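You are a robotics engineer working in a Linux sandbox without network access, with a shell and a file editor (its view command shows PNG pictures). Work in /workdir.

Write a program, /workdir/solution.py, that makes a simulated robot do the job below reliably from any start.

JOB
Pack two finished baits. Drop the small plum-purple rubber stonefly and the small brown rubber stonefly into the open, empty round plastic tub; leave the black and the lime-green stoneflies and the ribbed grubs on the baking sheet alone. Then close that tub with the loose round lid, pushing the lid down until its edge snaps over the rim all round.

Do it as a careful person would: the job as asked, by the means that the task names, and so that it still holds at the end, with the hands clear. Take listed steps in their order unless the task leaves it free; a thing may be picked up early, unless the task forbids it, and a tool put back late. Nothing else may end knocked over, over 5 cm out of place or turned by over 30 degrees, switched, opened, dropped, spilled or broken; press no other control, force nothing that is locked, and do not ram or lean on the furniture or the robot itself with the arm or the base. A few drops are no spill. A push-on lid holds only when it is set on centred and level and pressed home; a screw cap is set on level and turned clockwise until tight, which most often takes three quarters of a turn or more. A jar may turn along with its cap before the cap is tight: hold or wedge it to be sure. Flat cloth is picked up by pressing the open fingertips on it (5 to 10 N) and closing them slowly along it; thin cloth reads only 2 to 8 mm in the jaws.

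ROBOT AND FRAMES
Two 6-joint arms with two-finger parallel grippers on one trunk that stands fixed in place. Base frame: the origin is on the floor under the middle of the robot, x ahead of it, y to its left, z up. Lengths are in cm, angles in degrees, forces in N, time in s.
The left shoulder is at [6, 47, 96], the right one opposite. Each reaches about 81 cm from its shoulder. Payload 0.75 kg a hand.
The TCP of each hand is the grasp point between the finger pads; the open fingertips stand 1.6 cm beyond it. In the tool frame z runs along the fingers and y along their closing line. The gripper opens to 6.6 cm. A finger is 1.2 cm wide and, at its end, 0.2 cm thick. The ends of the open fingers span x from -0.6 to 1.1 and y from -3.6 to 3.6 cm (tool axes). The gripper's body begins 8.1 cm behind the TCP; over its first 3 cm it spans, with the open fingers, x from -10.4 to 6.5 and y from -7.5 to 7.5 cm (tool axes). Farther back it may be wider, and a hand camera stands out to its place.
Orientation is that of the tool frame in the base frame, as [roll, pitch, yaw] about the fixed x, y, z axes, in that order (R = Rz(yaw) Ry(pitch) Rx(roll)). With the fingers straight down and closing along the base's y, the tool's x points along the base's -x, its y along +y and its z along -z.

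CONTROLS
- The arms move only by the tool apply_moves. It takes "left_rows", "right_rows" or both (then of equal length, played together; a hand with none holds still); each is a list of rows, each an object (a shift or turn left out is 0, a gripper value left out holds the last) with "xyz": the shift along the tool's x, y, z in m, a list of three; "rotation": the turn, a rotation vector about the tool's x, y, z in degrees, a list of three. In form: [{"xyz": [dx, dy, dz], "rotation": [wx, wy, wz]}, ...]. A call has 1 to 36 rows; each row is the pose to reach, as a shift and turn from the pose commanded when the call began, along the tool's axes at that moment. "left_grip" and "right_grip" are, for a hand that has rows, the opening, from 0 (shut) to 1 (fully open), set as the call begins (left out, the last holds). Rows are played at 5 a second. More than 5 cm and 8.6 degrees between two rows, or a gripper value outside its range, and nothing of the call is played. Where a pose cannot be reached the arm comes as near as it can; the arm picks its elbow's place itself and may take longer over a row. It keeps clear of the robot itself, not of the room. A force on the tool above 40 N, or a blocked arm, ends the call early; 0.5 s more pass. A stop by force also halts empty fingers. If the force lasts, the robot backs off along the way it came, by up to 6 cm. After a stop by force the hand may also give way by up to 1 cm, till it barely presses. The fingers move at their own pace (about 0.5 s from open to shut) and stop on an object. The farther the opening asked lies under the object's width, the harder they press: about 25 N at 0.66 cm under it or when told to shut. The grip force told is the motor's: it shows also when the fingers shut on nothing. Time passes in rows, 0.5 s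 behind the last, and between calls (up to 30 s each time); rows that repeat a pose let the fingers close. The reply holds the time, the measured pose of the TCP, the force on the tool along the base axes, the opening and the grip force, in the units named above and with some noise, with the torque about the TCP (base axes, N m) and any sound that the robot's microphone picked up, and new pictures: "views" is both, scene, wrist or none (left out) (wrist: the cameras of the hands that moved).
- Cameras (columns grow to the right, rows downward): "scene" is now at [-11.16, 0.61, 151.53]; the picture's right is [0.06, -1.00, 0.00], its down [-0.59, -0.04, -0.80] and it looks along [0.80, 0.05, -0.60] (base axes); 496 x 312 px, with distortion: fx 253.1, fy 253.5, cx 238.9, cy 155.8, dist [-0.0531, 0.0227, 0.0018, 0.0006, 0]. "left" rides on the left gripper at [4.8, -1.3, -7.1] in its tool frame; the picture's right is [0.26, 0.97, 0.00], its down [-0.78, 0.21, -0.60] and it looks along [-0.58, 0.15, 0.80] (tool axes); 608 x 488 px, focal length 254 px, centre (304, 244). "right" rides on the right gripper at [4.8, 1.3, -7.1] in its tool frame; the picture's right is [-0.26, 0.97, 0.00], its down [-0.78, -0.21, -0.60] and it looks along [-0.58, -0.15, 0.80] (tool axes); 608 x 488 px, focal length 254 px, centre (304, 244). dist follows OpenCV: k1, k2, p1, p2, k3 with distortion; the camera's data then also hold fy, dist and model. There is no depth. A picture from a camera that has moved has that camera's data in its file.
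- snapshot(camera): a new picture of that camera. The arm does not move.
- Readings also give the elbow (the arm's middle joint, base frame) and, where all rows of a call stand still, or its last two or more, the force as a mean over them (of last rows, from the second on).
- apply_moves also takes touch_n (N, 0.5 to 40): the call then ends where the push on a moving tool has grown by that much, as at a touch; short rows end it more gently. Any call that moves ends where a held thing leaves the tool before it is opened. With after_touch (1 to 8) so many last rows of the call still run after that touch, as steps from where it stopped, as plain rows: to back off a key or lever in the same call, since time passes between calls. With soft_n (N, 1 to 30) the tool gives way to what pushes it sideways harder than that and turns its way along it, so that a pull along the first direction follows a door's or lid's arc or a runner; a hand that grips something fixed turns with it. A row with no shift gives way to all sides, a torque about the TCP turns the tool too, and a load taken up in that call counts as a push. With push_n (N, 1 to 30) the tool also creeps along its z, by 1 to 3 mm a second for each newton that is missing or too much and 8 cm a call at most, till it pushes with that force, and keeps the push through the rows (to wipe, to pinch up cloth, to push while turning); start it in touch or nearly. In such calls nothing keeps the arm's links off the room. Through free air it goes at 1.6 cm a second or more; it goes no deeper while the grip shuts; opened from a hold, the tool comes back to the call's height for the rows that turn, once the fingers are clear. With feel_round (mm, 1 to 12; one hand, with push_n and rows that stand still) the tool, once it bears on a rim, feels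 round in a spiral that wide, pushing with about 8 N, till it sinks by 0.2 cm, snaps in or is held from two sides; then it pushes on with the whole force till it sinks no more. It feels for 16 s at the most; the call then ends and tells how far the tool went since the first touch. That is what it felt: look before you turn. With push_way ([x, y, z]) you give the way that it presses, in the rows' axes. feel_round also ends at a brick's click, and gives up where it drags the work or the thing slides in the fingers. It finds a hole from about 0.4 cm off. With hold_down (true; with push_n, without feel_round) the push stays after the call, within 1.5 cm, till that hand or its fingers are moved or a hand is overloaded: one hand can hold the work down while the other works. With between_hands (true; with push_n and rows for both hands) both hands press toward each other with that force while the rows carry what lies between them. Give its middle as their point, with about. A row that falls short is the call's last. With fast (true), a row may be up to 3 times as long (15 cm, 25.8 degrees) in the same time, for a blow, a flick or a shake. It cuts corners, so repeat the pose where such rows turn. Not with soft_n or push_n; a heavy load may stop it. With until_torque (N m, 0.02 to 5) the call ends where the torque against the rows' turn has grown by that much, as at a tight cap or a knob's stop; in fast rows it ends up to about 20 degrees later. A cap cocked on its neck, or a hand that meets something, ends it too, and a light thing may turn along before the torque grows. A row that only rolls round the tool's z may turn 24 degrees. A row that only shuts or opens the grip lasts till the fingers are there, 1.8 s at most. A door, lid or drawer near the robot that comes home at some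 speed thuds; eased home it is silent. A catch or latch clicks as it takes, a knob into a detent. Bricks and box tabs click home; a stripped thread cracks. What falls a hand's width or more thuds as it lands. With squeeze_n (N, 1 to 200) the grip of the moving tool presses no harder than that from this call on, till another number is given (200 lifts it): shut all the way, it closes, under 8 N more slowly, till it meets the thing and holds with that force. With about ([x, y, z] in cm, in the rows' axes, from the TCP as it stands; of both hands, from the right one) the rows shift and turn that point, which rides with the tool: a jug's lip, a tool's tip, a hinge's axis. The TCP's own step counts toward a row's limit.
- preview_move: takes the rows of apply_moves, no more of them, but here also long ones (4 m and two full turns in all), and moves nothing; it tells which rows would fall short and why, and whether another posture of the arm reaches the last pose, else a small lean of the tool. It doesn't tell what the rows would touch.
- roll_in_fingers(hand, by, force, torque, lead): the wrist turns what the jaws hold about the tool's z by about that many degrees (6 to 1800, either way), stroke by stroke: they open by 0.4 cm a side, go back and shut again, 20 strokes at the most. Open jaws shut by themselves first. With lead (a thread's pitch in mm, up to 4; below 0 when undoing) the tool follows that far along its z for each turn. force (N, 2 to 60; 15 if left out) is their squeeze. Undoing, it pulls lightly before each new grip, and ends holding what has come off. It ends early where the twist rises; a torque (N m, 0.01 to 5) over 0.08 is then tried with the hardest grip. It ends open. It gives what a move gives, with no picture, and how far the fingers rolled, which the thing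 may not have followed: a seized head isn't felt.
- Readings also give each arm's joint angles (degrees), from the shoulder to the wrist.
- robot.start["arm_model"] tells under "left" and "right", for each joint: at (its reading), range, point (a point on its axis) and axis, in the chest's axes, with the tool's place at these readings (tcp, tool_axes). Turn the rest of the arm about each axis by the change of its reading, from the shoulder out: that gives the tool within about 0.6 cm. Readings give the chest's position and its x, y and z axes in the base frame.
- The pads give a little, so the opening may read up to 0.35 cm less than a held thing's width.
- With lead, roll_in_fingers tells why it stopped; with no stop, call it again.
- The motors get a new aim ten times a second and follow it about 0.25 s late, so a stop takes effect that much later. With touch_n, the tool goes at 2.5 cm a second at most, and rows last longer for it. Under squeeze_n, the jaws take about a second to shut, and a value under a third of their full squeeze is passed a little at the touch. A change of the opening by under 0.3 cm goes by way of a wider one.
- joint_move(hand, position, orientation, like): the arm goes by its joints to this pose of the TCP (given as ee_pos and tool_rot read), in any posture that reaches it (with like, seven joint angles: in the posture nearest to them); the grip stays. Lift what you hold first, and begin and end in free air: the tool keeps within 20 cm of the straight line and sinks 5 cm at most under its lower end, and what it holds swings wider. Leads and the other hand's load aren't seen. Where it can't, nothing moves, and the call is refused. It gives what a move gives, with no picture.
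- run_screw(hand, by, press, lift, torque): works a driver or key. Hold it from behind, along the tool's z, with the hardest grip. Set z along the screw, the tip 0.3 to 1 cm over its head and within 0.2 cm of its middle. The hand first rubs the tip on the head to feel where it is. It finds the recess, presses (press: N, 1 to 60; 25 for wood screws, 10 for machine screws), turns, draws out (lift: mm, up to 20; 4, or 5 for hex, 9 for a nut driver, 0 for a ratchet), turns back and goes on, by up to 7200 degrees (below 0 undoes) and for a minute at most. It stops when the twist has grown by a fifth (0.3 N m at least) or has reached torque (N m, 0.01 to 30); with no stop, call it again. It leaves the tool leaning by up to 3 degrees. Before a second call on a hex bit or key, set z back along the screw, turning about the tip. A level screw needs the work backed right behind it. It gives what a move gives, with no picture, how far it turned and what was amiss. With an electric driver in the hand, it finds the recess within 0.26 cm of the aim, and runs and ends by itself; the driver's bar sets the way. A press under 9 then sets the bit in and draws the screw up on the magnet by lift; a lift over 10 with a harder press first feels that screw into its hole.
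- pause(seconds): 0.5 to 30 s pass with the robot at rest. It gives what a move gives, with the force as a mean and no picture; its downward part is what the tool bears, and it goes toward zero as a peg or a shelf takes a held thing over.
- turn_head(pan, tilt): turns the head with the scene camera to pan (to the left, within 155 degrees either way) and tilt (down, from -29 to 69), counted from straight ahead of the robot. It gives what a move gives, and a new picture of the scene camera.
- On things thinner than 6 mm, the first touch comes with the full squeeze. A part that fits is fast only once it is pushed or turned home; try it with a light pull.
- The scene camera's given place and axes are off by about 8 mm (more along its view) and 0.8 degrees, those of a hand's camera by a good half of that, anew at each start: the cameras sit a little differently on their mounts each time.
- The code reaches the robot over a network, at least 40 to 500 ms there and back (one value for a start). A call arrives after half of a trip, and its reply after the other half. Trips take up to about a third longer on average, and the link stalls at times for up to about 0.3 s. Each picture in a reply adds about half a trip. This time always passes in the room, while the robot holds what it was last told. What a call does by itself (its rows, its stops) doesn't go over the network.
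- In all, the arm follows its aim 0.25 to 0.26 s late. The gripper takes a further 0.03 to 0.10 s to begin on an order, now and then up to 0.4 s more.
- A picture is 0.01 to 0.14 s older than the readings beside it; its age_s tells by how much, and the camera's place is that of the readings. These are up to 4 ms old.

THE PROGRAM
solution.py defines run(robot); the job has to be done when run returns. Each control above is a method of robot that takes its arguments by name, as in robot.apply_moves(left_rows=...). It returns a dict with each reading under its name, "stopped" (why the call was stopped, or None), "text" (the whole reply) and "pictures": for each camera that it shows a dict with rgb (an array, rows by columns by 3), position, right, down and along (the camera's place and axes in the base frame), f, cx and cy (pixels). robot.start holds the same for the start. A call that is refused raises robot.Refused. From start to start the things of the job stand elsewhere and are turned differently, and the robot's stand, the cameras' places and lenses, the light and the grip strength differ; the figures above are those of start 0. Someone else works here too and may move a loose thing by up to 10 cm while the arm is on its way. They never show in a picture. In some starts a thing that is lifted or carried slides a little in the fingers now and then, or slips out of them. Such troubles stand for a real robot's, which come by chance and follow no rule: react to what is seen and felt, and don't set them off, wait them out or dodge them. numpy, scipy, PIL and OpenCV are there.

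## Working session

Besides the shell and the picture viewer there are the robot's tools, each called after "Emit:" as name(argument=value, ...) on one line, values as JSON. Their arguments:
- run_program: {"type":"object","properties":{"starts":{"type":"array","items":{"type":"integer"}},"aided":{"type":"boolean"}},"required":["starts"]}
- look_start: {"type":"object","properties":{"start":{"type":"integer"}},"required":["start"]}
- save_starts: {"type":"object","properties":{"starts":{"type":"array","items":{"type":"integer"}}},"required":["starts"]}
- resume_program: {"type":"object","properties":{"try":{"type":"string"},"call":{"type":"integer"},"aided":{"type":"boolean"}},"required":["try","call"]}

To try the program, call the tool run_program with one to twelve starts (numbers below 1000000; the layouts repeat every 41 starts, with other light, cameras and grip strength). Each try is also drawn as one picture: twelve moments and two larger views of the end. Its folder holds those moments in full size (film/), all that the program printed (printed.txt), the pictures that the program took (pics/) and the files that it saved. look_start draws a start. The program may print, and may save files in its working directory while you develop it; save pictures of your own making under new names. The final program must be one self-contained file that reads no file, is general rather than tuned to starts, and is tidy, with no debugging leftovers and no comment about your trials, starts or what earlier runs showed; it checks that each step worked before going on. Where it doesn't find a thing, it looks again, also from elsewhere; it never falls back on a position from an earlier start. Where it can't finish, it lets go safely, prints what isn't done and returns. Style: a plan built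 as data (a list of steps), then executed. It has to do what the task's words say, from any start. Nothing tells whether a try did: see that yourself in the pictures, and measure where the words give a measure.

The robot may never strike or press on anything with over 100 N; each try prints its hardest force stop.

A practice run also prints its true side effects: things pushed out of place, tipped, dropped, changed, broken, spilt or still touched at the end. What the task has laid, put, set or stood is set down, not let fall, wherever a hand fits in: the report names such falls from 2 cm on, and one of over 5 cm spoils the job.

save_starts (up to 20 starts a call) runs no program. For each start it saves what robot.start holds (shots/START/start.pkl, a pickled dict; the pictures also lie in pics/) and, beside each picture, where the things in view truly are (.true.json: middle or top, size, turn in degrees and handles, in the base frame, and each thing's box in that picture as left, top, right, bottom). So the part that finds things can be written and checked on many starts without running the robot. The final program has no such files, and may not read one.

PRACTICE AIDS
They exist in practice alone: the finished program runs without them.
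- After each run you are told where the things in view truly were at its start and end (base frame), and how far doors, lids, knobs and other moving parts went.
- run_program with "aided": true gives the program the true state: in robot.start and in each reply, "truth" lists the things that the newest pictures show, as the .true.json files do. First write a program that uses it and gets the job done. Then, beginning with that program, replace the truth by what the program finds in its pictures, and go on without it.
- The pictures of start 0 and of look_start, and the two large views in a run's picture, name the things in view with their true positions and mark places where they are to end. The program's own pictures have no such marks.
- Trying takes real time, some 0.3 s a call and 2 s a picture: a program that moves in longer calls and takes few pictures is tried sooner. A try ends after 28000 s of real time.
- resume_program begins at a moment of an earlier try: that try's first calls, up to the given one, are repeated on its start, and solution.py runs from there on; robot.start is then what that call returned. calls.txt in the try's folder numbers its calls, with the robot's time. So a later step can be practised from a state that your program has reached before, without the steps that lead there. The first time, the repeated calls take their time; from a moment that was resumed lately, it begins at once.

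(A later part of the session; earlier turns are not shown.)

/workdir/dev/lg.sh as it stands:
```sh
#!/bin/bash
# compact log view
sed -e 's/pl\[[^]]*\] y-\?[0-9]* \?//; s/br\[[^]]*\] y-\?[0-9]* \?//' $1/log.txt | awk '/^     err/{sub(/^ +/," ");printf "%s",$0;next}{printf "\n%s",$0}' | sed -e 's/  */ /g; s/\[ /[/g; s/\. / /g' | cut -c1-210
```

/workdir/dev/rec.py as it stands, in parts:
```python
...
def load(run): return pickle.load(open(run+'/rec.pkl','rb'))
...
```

```bash
cd /workdir; dev/lg.sh runs/021_start1 | sed -n '14,34p' | cut -c1-150; grep -n -B6 -A6 'heard: snap' runs/008_start1/log.txt | cut -c1-220
```

```text
#10 t142 l r7 tip [31.04 12.94 101.51] op 5.3 q [-54 10 83 0 82 -1.] err [-0.07 -0.01 0.04] [0.1 0.2 -0 ]
#11 t146 l r16 {'push_n': 6} tip [31.02 12.81 100.35] op 5.27 q [-54 10 86 0 79 -1.]
 [-3.7, 5.8, 4.6]
#12 t148 l r3 tip [30.89 13.01 101.72] op 5.3 q [-54 10 83 0 83 -1.]
#13 t148 l r1 tip [30.91 12.97 102.29] op 5.3 q [-54 10 82 0 84 -1.]
#14 t149 l jm tip [30.91 12.95 102.09] op 5.3 q [-54 10 82 0 84 -1.]
#15 snapshot left tub[31.7, 13.9, 97.0] t0 lid[31.7, 13.9, 99.7] t0
#16 t151 l r4 tip [31.19 12.99 101.46] op 5.3 q [-54 10 83 0 82 -1.] err [0.08 0.05 -0.01] [-0 -0.1 0.1]
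#17 t155 l r16 {'push_n': 12} tip [31.22 12.91 100.37] op 5.27 q [-54 8 88 0 76 -1.]
 [5.2, -8.5, 18.5]
#18 t156 l r3 tip [30.98 13.27 101.24] op 5.29 q [-54 8 86 0 79 -1.] heard: snap
#19 t157 l r2 tip [31.02 13.27 102.35] op 5.29 q [-53 8 84 0 81 -1.]
#20 t158 l jm tip [31.04 13.23 102.26] op 5.29 q [-53 8 84 0 82 -1.]
#21 snapshot left tub[31.5, 14.0, 97.0] t0 lid[31.5, 14.0, 99.7] t0
#22 t160 l r4 tip [31.13 12.93 101.53] op 5.29 q [-54 10 83 0 82 -1.] err [0.01 -0.02 0.06] [0.1 0.1 -0.1]
#23 t164 l r16 {'push_n': 20} tip [31.33 12.51 100.41] op 5.25 q [-54 9 87 0 77 -0.]
 [4.9, -5.0, 29.1]
#24 t165 l r3 tip [31.06 12.87 100.51] op 5.31 q [-54 10 85 0 80 -1.]
#25 t166 l r2 tip [31.07 12.88 102.07] op 5.31 q [-54 10 82 0 83 -1.]
#26 t167 l jm tip [31.06 12.87 101.95] op 5.31 q [-54 10 82 0 83 -1.]
#27 snapshot left tub[31.4, 14.1, 97.0] t0 lid[31.4, 14.2, 99.7] t0
18-out 43.3 cmd [ 29.01   6.32 103.07] meas [ 29.08   6.53 101.29] dR [-1.3  1.6 -0.6] F [-0.2, 17.5, 1.2] op 2.95 0.2 J [  67.1   15.8  106.8 -175.2   15.8  -93.3] [('tub', [31.4, 11.8, 98.3], 23, [93.1, 103.5]), ('lid'
19-out 45.4 cmd [ 27.79   3.58 103.07] meas [ 27.98   3.76 100.72] dR [-2.1  1.8 -0.7] F [0.4, 19.2, -2.3] op 3.04 0.1 J [  67.1   11.5  113.9 -175.2   17.9  -93.3] [('tub', [31.8, 12.4, 97.0], 0, [94.0, 99.9]), ('lid', 
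20-out 47.3 cmd [ 26.57   0.84 113.07] meas [ 26.58   1.16 110.4 ] dR [-2.4  1.2  0.5] F [-2.1, 1.9, -9.5] op 3.04 0.0 J [  67.    -1.9  110.8 -161.7    1.2 -108.2]  []
21-above 51.9 cmd [ 32.2  14.1 106. ] meas [ 32.32  14.5  105.89] dR [ 0.4  1.  -0.1] F [-9.1, 12.6, -6.2] op 5.28 0.0 J [-50.7  12.3  74.3  -0.5  94.4  -0.7] [('tub', [31.8, 12.4, 97.0], 0, [94.0, 99.9]), ('lid', [31.8,
22-touch 53.6 cmd [ 32.2   14.1  105.86] meas [ 32.37  14.39 105.86] dR [ 0.1  0.8 -0.1] F [-7.4, 11.1, -8.3] op 5.28 0.0 J [-50.8  12.3  74.3  -0.6  94.1  -0.7]  ["stopped in row 4 (left hand): the force on the tool cha
23-push 56.5 cmd [ 32.2   14.1  105.86] meas [ 32.41  14.22 102.71] dR [-0.1  0.7 -0.1] F [2.7, -3.0, 6.4] op 5.28 0.0 J [-50.9  12.4  80.1  -0.6  87.9  -0.7] [('tub', [31.8, 12.4, 97.0], 0, [94.0, 99.9]), ('lid', [31.8,
24:push 59.5 cmd [ 32.2   14.1  105.86] meas [ 32.45  14.11 101.83] dR [-1.4 -0.4 -0.1] F [4.5, -3.4, 21.1] op 5.31 0.0 J [-50.9  11.6  82.9  -0.6  84.2  -0.7] [('tub', [31.8, 12.3, 96.9], 0, [94.0, 99.9]), ('lid', [31.8
25-push 62.6 cmd [ 32.2   14.1  105.86] meas [ 32.48  14.02 101.84] dR [-2.5 -1.2 -0.2] F [7.9, -7.9, 34.1] op 5.3 0.1 J [-50.9  10.8  84.1  -0.7  82.4  -0.6] [('tub', [31.8, 12.2, 96.9], 0, [93.9, 99.9]), ('lid', [31.8,
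26-up 64.1 cmd [ 32.2   14.1  113.86] meas [ 32.27  14.32 107.3 ] dR [-0.   0.8 -0.2] F [-10.1, 12.4, -8.0] op 5.3 0.0 J [-50.9  12.4  71.3  -0.6  96.8  -0.8] [('tub', [31.7, 12.3, 97.0], 0, [94.0, 99.9]), ('lid', [31.7,
```

```bash
cd /workdir; python3 - <<'E'
import pickle
st=pickle.load(open('shots/1/start.pkl','rb')); print(list(st.keys()))
E
cat dev/t_scene.py dev/t_plan.py; grep -n "heard" runs/012_start1/log.txt | head -3
```

```text
['stopped', 'text', 'time', 'left_ee_pos', 'left_tool_rot', 'left_force', 'left_ft_torque', 'left_opening', 'left_grasp_force', 'left_joint angles', 'left_elbow', 'right_ee_pos', 'right_tool_rot', 'right_force', 'right_ft_torque', 'right_opening', 'right_grasp_force', 'right_joint angles', 'right_elbow', 'chest position', 'chest axes', 'head pan, tilt', 'pictures', 'arm_model']
import pickle,json,time,sys
exec(open('src/a_head.py').read()+open('src/b_vision.py').read())
np.set_printoptions(precision=1,suppress=True,linewidth=200)
for s in range(30):
    d=pickle.load(open(f'shots/{s}/start.pkl','rb')); T={}
    for c in ['scene','left','right']:
        for t in json.load(open(f'shots/{s}/pics/000_{c}.true.json'))['things']:
            if t['name'] in('tub lid','bait tub') and t['foot_top_z'][0]>94.1: continue
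            T[t['name']]=np.array(t['centre'])
    t0=time.time(); v=View(d['pictures']['scene']); near=np.array([50,0,BENCH]); o=[s]
    for n,sh in(('bait tub',TUB),('tub lid',LID)):
        f,sc=spot_round(v,sh,near+grid(span(35,1),span(45,1),[0.])); r=fit_round(v,sh,f,0.02,0.3)
        o+=[n[-3:],(r.foot-T.get(n,0))[:2],'%.2f %.2f'%(sc,r.support)]
    e=find_front_edge(v,r.foot); o+=['edge %.1f %.0f'%((r.foot-e.point)@e.inward,bearing(e.inward))]
    for f in find_flies(v,np.array([45,10,BENCH]),35):
        if (f.place-e.point)@e.inward>0: o+=[f.kind,(f.place-T.get(f.kind+' stonefly',0))[:2]]
    print(*o,'%.1fs'%(time.time()-t0))
import pickle,sys,time,json
exec(''.join(open('src/'+f+'.py').read()+'\n' for f in('a_head','b_vision','c_arm','d_job')))
np.set_printoptions(precision=1,suppress=True,linewidth=200)
class R: pass
for s in range(30):
    r=R(); r.start=pickle.load(open(f'shots/{s}/start.pkl','rb')); J=Job(r)
    v=View(r.start['pictures']['scene'])
    tub,lid=(find_round(v,sh,WORK_MIDDLE,WORK_RADIUS,0.02,0.3) for sh in (TUB,LID))
    J.tub,J.lid=tub.foot,lid.foot; J.edge=find_front_edge(v,lid.foot,span(70,1.0),40)
    t=time.time(); o=min(carry_options(J.arms,list(J.brink_places()),J.tub,J.edge.inward),key=lambda o:o[0])
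    st=J.lid-2*J.edge.inward+1.2*UP; arm=cheapest(looking_options(J.arms,J.lid-2.5*J.edge.inward),'')[0]
    so=min(slide_options([arm],st,st+o[3]+4.5*J.edge.inward-J.lid,J.tub),key=lambda o:o[0])
    print(s,J.tub[:2],J.lid[:2],'d%.1f'%J.depth_of(J.lid),'cost %.1f'%o[0],o[1].side,o[2],o[3][:2],o[4],o[5],inverse(o[1].side,pinch_pose(o[1].side,o[3],o[4]),o[2]).round(),inverse(o[1].side,hook_pose(o[1].side,J.tub,o[5]),o[2]).round(),'| %s %.1f lean %.0f'%(arm.side[0],so[0],np.degrees(np.arccos(-so[2].axes[2,2]))),'%.1fs'%(time.time()-t))
115:#64 t122 r jm  tip [ 30.62 -46.86 115.45] op 2.22 q [   0.  -16.   86. -180. -112. -180.] heard: thud
```

```bash
cd /workdir && ls -la . src dev && cat build.sh && wc -l src/*.py
```

```text
.:
total 96
drwxr-xr-x  9 agent agent  4096 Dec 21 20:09 .
drwxr-xr-x 22 root  root   4096 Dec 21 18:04 ..
-rwxr-xr-x  1 agent agent   493 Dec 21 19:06 build.sh
drwxr-xr-x  2 agent agent  4096 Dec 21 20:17 dev
drwxr-xr-x  2 agent agent  4096 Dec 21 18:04 pics
drwxr-xr-x 25 agent agent  4096 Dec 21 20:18 runs
drwxr-xr-x 32 agent agent  4096 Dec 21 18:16 shots
-rw-r--r--  1 agent agent 54038 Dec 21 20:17 solution.py
drwxr-xr-x  2 agent agent  4096 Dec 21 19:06 src
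drwxr-xr-x  2 agent agent  4096 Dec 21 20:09 src_v1
drwxr-xr-x  3 agent agent  4096 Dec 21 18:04 start0

dev:
total 10492
drwxr-xr-x 2 agent agent    4096 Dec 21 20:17 .
drwxr-xr-x 9 agent agent    4096 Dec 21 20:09 ..
-rw-r--r-- 1 agent agent 2153543 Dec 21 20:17 a.png
-rw-r--r-- 1 agent agent 2021237 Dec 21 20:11 b.png
-rw-r--r-- 1 agent agent    2585 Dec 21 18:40 fing.py
-rw-r--r-- 1 agent agent    1996 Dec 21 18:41 fing2.py
-rw-r--r-- 1 agent agent     880 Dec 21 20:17 fits.py
-rw-r--r-- 1 agent agent     717 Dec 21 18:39 fr.py
-rw-r--r-- 1 agent agent    1090 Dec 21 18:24 geo.py
-rwxr-xr-x 1 agent agent     243 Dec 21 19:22 lg.sh
-rw-r--r-- 1 agent agent    4110 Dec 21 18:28 lib0.py
-rw-r--r-- 1 agent agent 2177517 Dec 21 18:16 m0.png
-rw-r--r-- 1 agent agent 2133228 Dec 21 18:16 m1.png
-rw-r--r-- 1 agent agent 2131846 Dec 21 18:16 m2.png
-rw-r--r-- 1 agent agent     576 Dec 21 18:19 mont.py
-rw-r--r-- 1 agent agent    2811 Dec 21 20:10 rec.py
-rw-r--r-- 1 agent agent    2836 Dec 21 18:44 rf.py
-rw-r--r-- 1 agent agent     763 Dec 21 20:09 t1.py
-rw-r--r-- 1 agent agent     939 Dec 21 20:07 t2.py
-rw-r--r-- 1 agent agent     598 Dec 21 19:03 t_kin.py
-rw-r--r-- 1 agent agent    1154 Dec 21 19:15 t_plan.py
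-rw-r--r-- 1 agent agent    1086 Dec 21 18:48 t_scene.py
-rw-r--r-- 1 agent agent    3277 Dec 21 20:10 t_shape.py
-rw-r--r-- 1 agent agent     767 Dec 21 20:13 t_trail.py
-rw-r--r-- 1 agent agent     598 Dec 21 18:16 table.py
-rw-r--r-- 1 agent agent    1482 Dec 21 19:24 x1.py
-rw-r--r-- 1 agent agent     969 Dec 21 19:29 x2.py
-rw-r--r-- 1 agent agent    1120 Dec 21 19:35 x3.py
-rw-r--r-- 1 agent agent     559 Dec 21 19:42 x4.py
-rw-r--r-- 1 agent agent    1901 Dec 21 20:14 x5.py
-rw-r--r-- 1 agent agent     784 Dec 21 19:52 x6.py
-rw-r--r-- 1 agent agent    1125 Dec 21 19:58 x7.py
-rw-r--r-- 1 agent agent     874 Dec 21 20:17 x8.py

src:
total 76
drwxr-xr-x 2 agent agent  4096 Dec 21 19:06 .
drwxr-xr-x 9 agent agent  4096 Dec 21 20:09 ..
-rw-r--r-- 1 agent agent  4646 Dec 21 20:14 a_head.py
-rw-r--r-- 1 agent agent 14164 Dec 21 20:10 b_vision.py
-rw-r--r-- 1 agent agent 10848 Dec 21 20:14 c_arm.py
-rw-r--r-- 1 agent agent 17661 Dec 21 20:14 d_job.py
-rw-r--r-- 1 agent agent  1576 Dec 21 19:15 e_plan.py
-rw-r--r-- 1 agent agent  4263 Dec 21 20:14 z_debug.py
#!/bin/bash
# usage: build.sh [debug]
cd /workdir; python3 - "$@" <<'P'
import sys
parts=['a_head','b_vision','c_arm','d_job','e_plan']+(['z_debug'] if 'debug' in sys.argv else [])
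s='\n\n\n'.join(open(f'src/{p}.py').read().strip('\n') for p in parts)+'\n'
for a in sys.argv[1:]:
    if a.startswith('only='): s=s.replace("PLAN = [_step(s) for s in PLAN]","PLAN = [_step(s) for k, s in enumerate(PLAN) if k in (%s,)]"%a[5:])
open('solution.py','w').write(s); compile(s,'solution.py','exec')
P
  128 src/a_head.py
  286 src/b_vision.py
  241 src/c_arm.py
  403 src/d_job.py
   35 src/e_plan.py
   82 src/z_debug.py
 1175 total
```

```bash
cd /workdir && cat src/a_head.py src/b_vision.py
```

```text
"""Pack the plum and the brown stonefly into the open tub and snap its lid on.

The lid is wider than the jaws, so it is slid over the bench's front edge, pinched
there, hooked over the tub's far rim, let down and pressed until it snaps.
Lengths are in cm, angles in degrees, and places in the robot's base frame.
"""
from collections import Counter, namedtuple
from itertools import product

import cv2
import numpy as np
from scipy.ndimage import gaussian_filter, gaussian_filter1d, map_coordinates
from scipy.spatial.transform import Rotation

UP = np.array([0.0, 0.0, 1.0])
BENCH = 94.0  # height datum of the bench top; each hand is levelled against it by sight

# Round things, as convex parts, each given by the (radius, height) of its circles.
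LID = (((5.7, 0.0), (5.7, 0.2)), ((5.6, 0.2), (5.49, 1.2)))
TUB = (((4.24, 0.36), (4.99, 4.86)), ((5.1, 4.86), (5.1, 5.9)))
LID_RADIUS, LID_HEIGHT, SKIRT_RADIUS, SEAT_HEIGHT = 5.7, 1.2, 5.4, 5.1
TUB_RADIUS, TUB_HEIGHT, TUB_FLOOR_RADIUS = 5.1, 5.9, 4.0

# The hand, in its tool frame.
JAW = 6.6
TIP = np.array([0.4, 0.0, 1.6])  # middle between the fingers' ends
TIP_X = (0.94, -0.09)  # corners of a finger's end
FLARE = (0.195, 0.5, -0.18)  # growth per cm behind the end: camera side, outward, far side

# The arms: six joints each, with the elbow above and a ball wrist.
SHOULDER = {"left": np.array([6.0, 47.0, 96.0]), "right": np.array([6.0, -47.0, 96.0])}
JOINT_SIGNS = {"left": np.array([-1, 1, 1, -1, 1, -1]), "right": np.ones(6)}
JOINT_LOW = np.array([-170, -100, 17, -170, -100, -170])
JOINT_HIGH = np.array([170, 67, 160, 170, 123, 170])
UPPER_ARM, FOREARM, ELBOW_OFFSET = 30.59, 30.0, 11.23
HAND = np.array([0.0, 0.0, 20.0])  # from the wrist to the TCP
# Degrees by which a joint trails its command, rising and falling: unloaded, and per cm of lever.
TRAIL = np.array([[-0.11, -0.53, -0.05, -0.18, -0.27, -0.13], [0.14, 0.05, 0.82, 0.14, 0.23, 0.2]])
TRAIL_BY_LEVER = np.array([[0, 0.017, 0, 0.08, 0.065, 0], [0, 0.052, 0, 0.08, 0.065, 0]])
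EASY_REACH = 57.0  # of the wrist, with the elbow well bent
PARK = np.array([24.0, 0.0, 20.0])  # from the shoulder
TRAVEL_HEIGHT = BENCH + 18

WORK_MIDDLE, WORK_RADIUS = np.array([45.0, 0.0, BENCH]), 45.0  # what the arms reach
SEARCH = ((9, 0), (5, 14), (-6, 14), (5, 28), (-6, 28), (-9, 0), (5, -14), (-6, -14), (16, 14))
LOOK_DISTANCE = 11.0
FLY_OPENING, RELEASE_OPENING, FLY_SQUEEZE = 3.0, 1.6, 15
SLIDE_OPENING, PRESS_OPENING, LID_RELEASE_OPENING = 2.6, 5.3, 2.2
BRINK = 2.8  # how far the lid's middle stays on the bench when its rim hangs over
BITE = 0.62  # of the fingertips on the lid: so shallow that they pass outside the tub's rim
PINCH_PITCH, HOOK_PITCH = 5, 14
OVERSHOOT, HOOK_DEPTH = 0.9, 0.55  # of the lid's far skirt, beyond and below the tub's rim


class Trouble(Exception):
    """A step did not work; the plan says where to take the job up again."""


# ---------------------------------------------------------------- geometry

def unit(v):
    return np.asarray(v, float) / np.linalg.norm(v)


def flat(v):
    return np.array([v[0], v[1], 0.0])


def at_height(p, z):
    return np.array([p[0], p[1], z])


def heading(yaw):
    return np.array([np.cos(np.radians(yaw)), np.sin(np.radians(yaw)), 0.0])


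def bearing(v):
    return np.degrees(np.arctan2(v[1], v[0]))


def wrap(angle, period=360.0):
    return (angle + period / 2) % period - period / 2


def turn(vector):
    return Rotation.from_rotvec(vector, degrees=True).as_matrix()


def turn_vector(matrix):
    return Rotation.from_matrix(matrix).as_rotvec(degrees=True)


def tilt_to(axis):
    """The least rotation that takes the upright to `axis`."""
    about = np.cross(UP, axis)
    sine = np.linalg.norm(about)
    return turn(about * np.degrees(np.arctan2(sine, axis[2])) / max(sine, 1e-9))


def about_y(angle):
    c, s = np.cos(np.radians(angle)), np.sin(np.radians(angle))
    return np.array([[c, 0, s], [0, 1, 0], [-s, 0, c]])


def about_z(angle):
    c, s = np.cos(np.radians(angle)), np.sin(np.radians(angle))
    return np.array([[c, -s, 0], [s, c, 0], [0, 0, 1]])


def pointing(yaw, lean, roll=0.0):
    """Tool axes with the fingers leaning from straight down toward `yaw`."""
    return about_z(yaw) @ about_y(180 - lean) @ about_z(roll)


def circles(shape, count):
    a = np.linspace(0, 2 * np.pi, count, endpoint=False)
    return np.concatenate([np.c_[r * np.cos(a), r * np.sin(a), np.full(count, z)]
                           for r, z in shape])


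def grid(*axes):
    return np.stack(np.meshgrid(*axes, indexing="ij"), -1).reshape(-1, len(axes))


def span(half, step):
    return np.arange(-half, half + step / 2, step)


# ---------------------------------------------------------------- pictures

Round = namedtuple("Round", "foot axis support")  # support: share of the outline seen
Fly = namedtuple("Fly", "kind place yaw length")
Edge = namedtuple("Edge", "point inward")


def sample(image, uv):
    return map_coordinates(image, [uv[..., 1], uv[..., 0]], order=1, mode="nearest")


def ramp(x, low, high):
    return np.clip((x - low) / (high - low), 0, 1)


def disc(diameter):
    size = int(diameter) // 2 * 2 + 1
    return cv2.getStructuringElement(cv2.MORPH_ELLIPSE, (size, size))


class View:
    """A picture with its camera; `hidden` marks the pixels that the hand covers."""

    def __init__(self, picture, position=None, axes=None):
        self.lens = picture
        self.position = np.array(picture["position"] if position is None else position, float)
        self.axes = camera_axes(picture) if axes is None else axes
        self.rgb = picture["rgb"].astype(np.float32)
        self.smooth = cv2.GaussianBlur(self.rgb, (0, 0), 0.8)
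        red, blue = self.smooth[..., 0], self.smooth[..., 2]
        self.warmth = (red - blue) / (red + blue + 20)
        self.value = self.smooth.max(2)
        self.blue = blue
        wood = (self.warmth > 0.13) & (self.value > 120)
        self.wood_warmth = np.median(self.warmth[wood]) if wood.any() else 0.3
        self.wood_value = np.percentile(self.value[wood], 70) if wood.any() else 220.0
        self.wood = ramp(self.warmth / self.wood_warmth, 0.35, 0.65) * ramp(
            self.value / self.wood_value, 0.25, 0.4)
        self.hidden = np.zeros(self.value.shape, np.uint8)

    def project(self, points):
        """Pixels of the points; those behind the camera land far outside the picture."""
        local = (np.asarray(points, float) - self.position) @ self.axes
        depth = np.maximum(local[..., 2], 0.05)
        x, y = local[..., 0] / depth, local[..., 1] / depth
        if self.lens.get("dist") is not None:
            k1, k2, p1, p2, k3 = self.lens["dist"]
            r2 = np.minimum(x * x + y * y, 3.0)
            gain = 1 + r2 * (k1 + r2 * (k2 + r2 * k3))
            x, y = (x * gain + 2 * p1 * x * y + p2 * (r2 + 2 * x * x),
                    y * gain + p1 * (r2 + 2 * y * y) + 2 * p2 * x * y)
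        return np.stack([self.lens["cx"] + self.lens["f"] * x,
                         self.lens["cy"] + self.lens.get("fy", self.lens["f"]) * y], -1)

    def sees(self, uv):
        rows, columns = self.value.shape
        inside = ((uv > 2) & (uv < [columns - 3, rows - 3])).all(-1)
        return inside & (sample(self.hidden.astype(np.float32), uv) < 0.01)

    def hide(self, points):
        """Marks the convex hull of the points as covered."""
        uv = np.clip(self.project(points), -5000, 5000).astype(np.int32)
        mask = cv2.fillConvexPoly(np.zeros_like(self.hidden), cv2.convexHull(uv), 1)
        self.hidden |= cv2.dilate(mask, disc(7))

    def level_by(self, thing):
        """Turns the camera about the foot of `thing` so that this stands upright."""
        rotation = tilt_to(thing.axis).T
        self.position = thing.foot + rotation @ (self.position - thing.foot)
        self.axes = rotation @ self.axes


def camera_axes(picture):
    return np.column_stack([picture["right"], picture["down"], picture["along"]])


def finger_corners(side, opening, back):
    """A finger's outline: from `back` cm behind its end, round the end, and back."""
    near = np.array([TIP_X[0], side * opening / 2, TIP[2]])
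    far = np.array([TIP_X[1], side * opening / 2, TIP[2]])
    return np.array([near + back * np.array([FLARE[0], side * FLARE[1], -1]), near,
                     far, far + back * np.array([FLARE[2], 0, -1])])


def mount_offset(view, opening):
    """How far a hand camera truly sits from its given place, judged by the fingers' edges.

    `view` is in the tool frame. Returns the offset and the contrast that it explains.
    """
    points, ahead = [], []
    for side in (-1, 1):
        corners = finger_corners(side, opening, 1.5)[::side]
        for (a, b), t in product(zip(corners, corners[1:]), np.linspace(0.1, 0.9, 8)):
            points.append(a + (b - a) * t)
            ahead.append(a + (b - a) * (t + 0.01))
    shade = np.log(view.rgb.max(2) + 15)
    best = np.zeros(3)
    for half, step, gap in ((1.6, 0.2, 4.0), (0.3, 0.06, 1.5), (0.08, 0.02, 1.0)):
        offsets = best + grid(*[span(half, step)] * 3)
        uv = view.project(np.array(points) - offsets[:, None])
        along = view.project(np.array(ahead) - offsets[:, None]) - uv
        out = along[..., ::-1] * [-gap, gap] / np.linalg.norm(along, axis=-1, keepdims=True)
        blurred = gaussian_filter(shade, gap / 2)
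        contrast = np.tanh((sample(blurred, uv + out) - sample(blurred, uv - out)) / 0.9).mean(1)
        best = offsets[contrast.argmax()]
    return best, contrast.max()


def spot_round(view, shape, feet):
    """The foot among `feet` at which `shape` best stands out from bare wood, and its score."""
    directions = circles(((1, 0),), 20)[:, :2]
    uv = view.project(feet[:, None] + circles(shape[0][:1] + shape[-1][-1:], 24))
    outline = np.take_along_axis(uv, (uv @ directions.T).argmax(1)[..., None], 1)
    middle = outline.mean(1, keepdims=True)

    def ring(scale):
        pixels = middle + scale * (outline - middle)
        return pixels, view.sees(pixels)

    def mean(image, scale):
        pixels, seen = ring(scale)
        return (sample(image, pixels) * seen).sum(1) / (seen.sum(1) + 1.5)

    plastic = (1 - view.wood) * ramp(view.value / view.wood_value, 0.18, 0.3)
    if shape is TUB:
        colour = plastic * ramp(view.blue / view.wood_value, 0.95, 0.75) * ramp(
            view.warmth / view.wood_warmth, 0.25, -0.05)
    else:
        colour = plastic * ramp(view.blue / view.wood_value, 0.5, 0.8)
    score = (mean(colour, 0.87) * (mean(plastic, 0.6) + mean(plastic, 0.3)) / 2
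             * (mean(view.wood, 1.17) + mean(view.wood, 1.35)) / 2)
    return feet[score.argmax()], score.max()


def hull_samples(view, body):
    """Points of `body` evenly spaced round its outline in the picture, with the normals there."""
    uv = np.clip(view.project(body), -3000, 3000).astype(np.float32)
    order = cv2.convexHull(uv, returnPoints=False)[:, 0]
    order = np.r_[order, order[0]]
    sides = np.diff(uv[order], axis=0)
    lengths = np.linalg.norm(sides, axis=1)
    way = np.r_[0, np.cumsum(lengths)]
    steps = (np.arange(160) + 0.5) / 160 * way[-1]
    k = np.searchsorted(way, steps) - 1
    share = ((steps - way[k]) / lengths[k])[:, None]
    return (body[order[k]] * (1 - share) + body[order[k + 1]] * share,
            sides[k, ::-1] * [1, -1] / lengths[k, None])


def contours(view, shape, foot, axis):
    """Points on the outline of `shape` and on its parts' near upper edges, with their normals."""
    def sampled(rings):
        return hull_samples(view, foot + circles(rings, 90) @ tilt_to(axis).T)

    hulls = [sampled(part) for part in shape]
    points, normals = (np.vstack(column) for column in zip(*hulls))
    beyond = view.project(points) + 0.3 * normals
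    outer = np.all([(beyond @ n.T - (view.project(p) * n).sum(1)).max(1) > 0 for p, n in hulls], 0)
    edges = [(points[outer], normals[outer])]
    for part in shape:
        points, normals = (column[::2] for column in sampled(part[-1:]))
        near = ((points - foot - part[-1][1] * axis) * (view.position - points)).sum(1) > 0
        edges.append((points[near], normals[near]))
    return (np.vstack(column) for column in zip(*edges))


def edge_profiles(view, uv, normals, steps):
    """At `steps` pixels along each normal: the change of colour, and how like an outline it is."""
    lines = uv[:, None] + steps[:, None] * normals[:, None]
    inner, outer = lines - normals[:, None], lines + normals[:, None]
    change = np.linalg.norm([sample(plane, outer) - sample(plane, inner)
                             for plane in view.smooth.transpose(2, 0, 1)], axis=0)
    inner, outer = 3 * inner - 2 * lines, 3 * outer - 2 * lines
    return change, (np.tanh(change / 35) * view.sees(inner) * view.sees(outer)
                    * (1 - 0.8 * sample(view.wood, inner)) * (0.7 + 0.3 * sample(view.wood, outer)))


def fit_round(view, shape, foot, doubt, axis=UP):
    """Fits the pose of `shape` to its outline: first by a narrowing search, then finely.

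    `doubt` tells how far `foot` and `axis` may be off: sideways, in height and in tilt.
    """
    doubts, random = np.array(doubt, float)[[0, 0, 1, 2, 2]], np.random.default_rng(0)
    offset, spread, support = np.zeros(5), np.eye(5), 0.0  # in units of the doubts

    def moved(offset):
        return foot + (offset * doubts)[:3], turn(np.r_[(offset * doubts)[3:], 0]) @ axis

    for searching in [True] * 7 + [False] * 4:
        middle, upright = moved(offset)
        points, normals = contours(view, shape, middle, upright)
        uv = view.project(points)
        motions = list(np.eye(3)) + [np.radians(np.cross(a, points - middle)) for a in np.eye(3)[:2]]
        slopes = np.column_stack([((view.project(points + 0.01 * motion) - uv) * normals).sum(1)
                                  for motion in motions]) * 100 * doubts
        rows = np.arange(len(uv))
        if searching:
            trials = random.multivariate_normal(np.zeros(5), spread, 2000)
            shifts = np.clip(trials @ slopes.T, -40, 40)
            reach = np.ceil(abs(shifts).max())
            likeness = edge_profiles(view, uv, normals, span(reach, 0.5))[1]
            likeness = gaussian_filter1d(likeness, 0.5 + 0.5 * shifts.std(), axis=1)
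            score = likeness[rows, np.round(2 * (shifts + reach)).astype(int)].mean(1)
            best = trials[np.argsort(score - 0.003 * ((offset + trials) ** 2).sum(1))[-60:]]
            offset, spread = offset + best.mean(0), 1.5 * np.cov(best.T)
        else:
            steps = span(2.5, 0.1)
            change, likeness = edge_profiles(view, uv, normals, steps)
            crest = (change > np.roll(change, 1, 1)) & (change >= np.roll(change, -1, 1))
            likeness = likeness * crest * (abs(steps) < 2.45)
            peak = (likeness / (1 + (steps / 2) ** 2)).argmax(1)
            gaps, found = steps[peak], likeness[rows, peak]
            weighted = slopes.T * found / (1 + (gaps / 0.7) ** 2) / 2
            offset = offset + np.linalg.solve(weighted @ slopes + np.eye(5), weighted @ gaps - offset)
            support = np.mean((found > 0.25) & (abs(gaps) < 1.0))
    return Round(*moved(offset), support)


def find_round(view, shape, near, radius, height_doubt, tilt_doubt):
    """The lid or the tub within `radius` of the foot point `near`, or None."""
    offsets = grid(span(radius, 1.0), span(radius, 1.0), [0.0])
    foot, score = spot_round(view, shape, near + offsets[np.hypot(*offsets.T[:2]) <= radius])
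    if score < 0.15:
        return None
    found = fit_round(view, shape, foot, (0.8, height_doubt, tilt_doubt))
    return found if found.support > 0.3 else None


def find_front_edge(view, near, yaws, farthest):
    """The nearest line on the robot's side of `near` at which the lit bench top ends."""
    shade = np.log(cv2.GaussianBlur(view.rgb[..., 0], (0, 0), 0.6) + 10)
    distances, sideways = np.arange(-1, farthest, 0.1), span(24, 1.0)
    best = None
    for yaw in yaws:
        inward, along = heading(yaw), heading(yaw + 90)
        uv = view.project(near - distances[:, None, None] * inward + sideways[:, None] * along)
        light, wood, seen = sample(shade, uv), sample(view.wood, uv), view.sees(uv)
        seen = seen[:-8] & seen[8:]
        lit = wood * (light > np.log(0.7 * view.wood_value))
        drop = np.clip(light[:-8] - light[8:], -0.3, 0.3) * lit[:-8] * seen
        strength = drop.sum(1) / (seen.sum(1) + 10)
        weight = np.convolve(strength, np.ones(7) / 7, "same") * (1 - distances[4:-4] / 80)
        k = weight.argmax()
        if strength[k] > 0.035 and (best is None or weight[k] > best[0]):
            best = weight[k], Edge(near - distances[k + 4] * inward, inward)


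def find_flies(view, middle, half, in_tub=False):
    """The stoneflies within `half` of `middle`: small dark bodies on wood or the tub's floor."""
    scale = 10
    axis = span(half, 1 / scale)
    places = (middle + grid(axis, axis, [0.6 if in_tub else 0.4])).reshape(len(axis), -1, 3)
    uv = view.project(places)
    seen = view.sees(uv)
    if in_tub:
        seen &= np.linalg.norm(flat(middle) - places * [1, 1, 0], axis=-1) < TUB_FLOOR_RADIUS + 0.5
    map_u, map_v = np.clip(uv, -10, 2000).astype(np.float32).transpose(2, 0, 1)
    top = cv2.GaussianBlur(cv2.remap(view.rgb, map_u, map_v, cv2.INTER_LINEAR), (0, 0), 1.0)
    wood = cv2.remap(view.wood.astype(np.float32), map_u, map_v, cv2.INTER_LINEAR)
    ground = cv2.medianBlur(np.clip(top, 0, 255).astype(np.uint8), 35).astype(np.float32) + 5
    ratio = (top + 5) / ground
    dark = (1 - ratio[..., 1]) * seen
    count, labels = cv2.connectedComponents((dark > 0.15).astype(np.uint8))
    flies = []
    for label in np.flatnonzero(np.bincount(labels.ravel(), minlength=count) > 40)[1:]:
        blob = labels == label
        depth = np.percentile(dark[blob], 90)
        body = cv2.morphologyEx((blob & (dark > 0.55 * depth)).astype(np.uint8),
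                                cv2.MORPH_OPEN, disc(3)).astype(bool)
        if depth < 0.22 or not 0.5 < body.sum() / scale ** 2 < 5.0:
            continue
        around = cv2.dilate(body.astype(np.uint8), disc(2.4 * scale)).astype(bool) & ~blob & seen
        if not in_tub and (around.sum() < 100 or wood[around].mean() < 0.7):
            continue
        points = places[body][:, :2]
        spreads, ways = np.linalg.eigh(np.cov(points.T))
        width, length = np.sqrt(12 * spreads)
        red, green, blue = ratio[body].mean(0)
        plum = ((red + blue) / 2 - green) / (1 - green) > 0.22
        if 1.3 < length < 5.0 and width < 2.0:
            flies.append(Fly("plum" if plum else "brown", np.r_[points.mean(0), middle[2]],
                             bearing(ways[:, 1]), length))
    return flies
```

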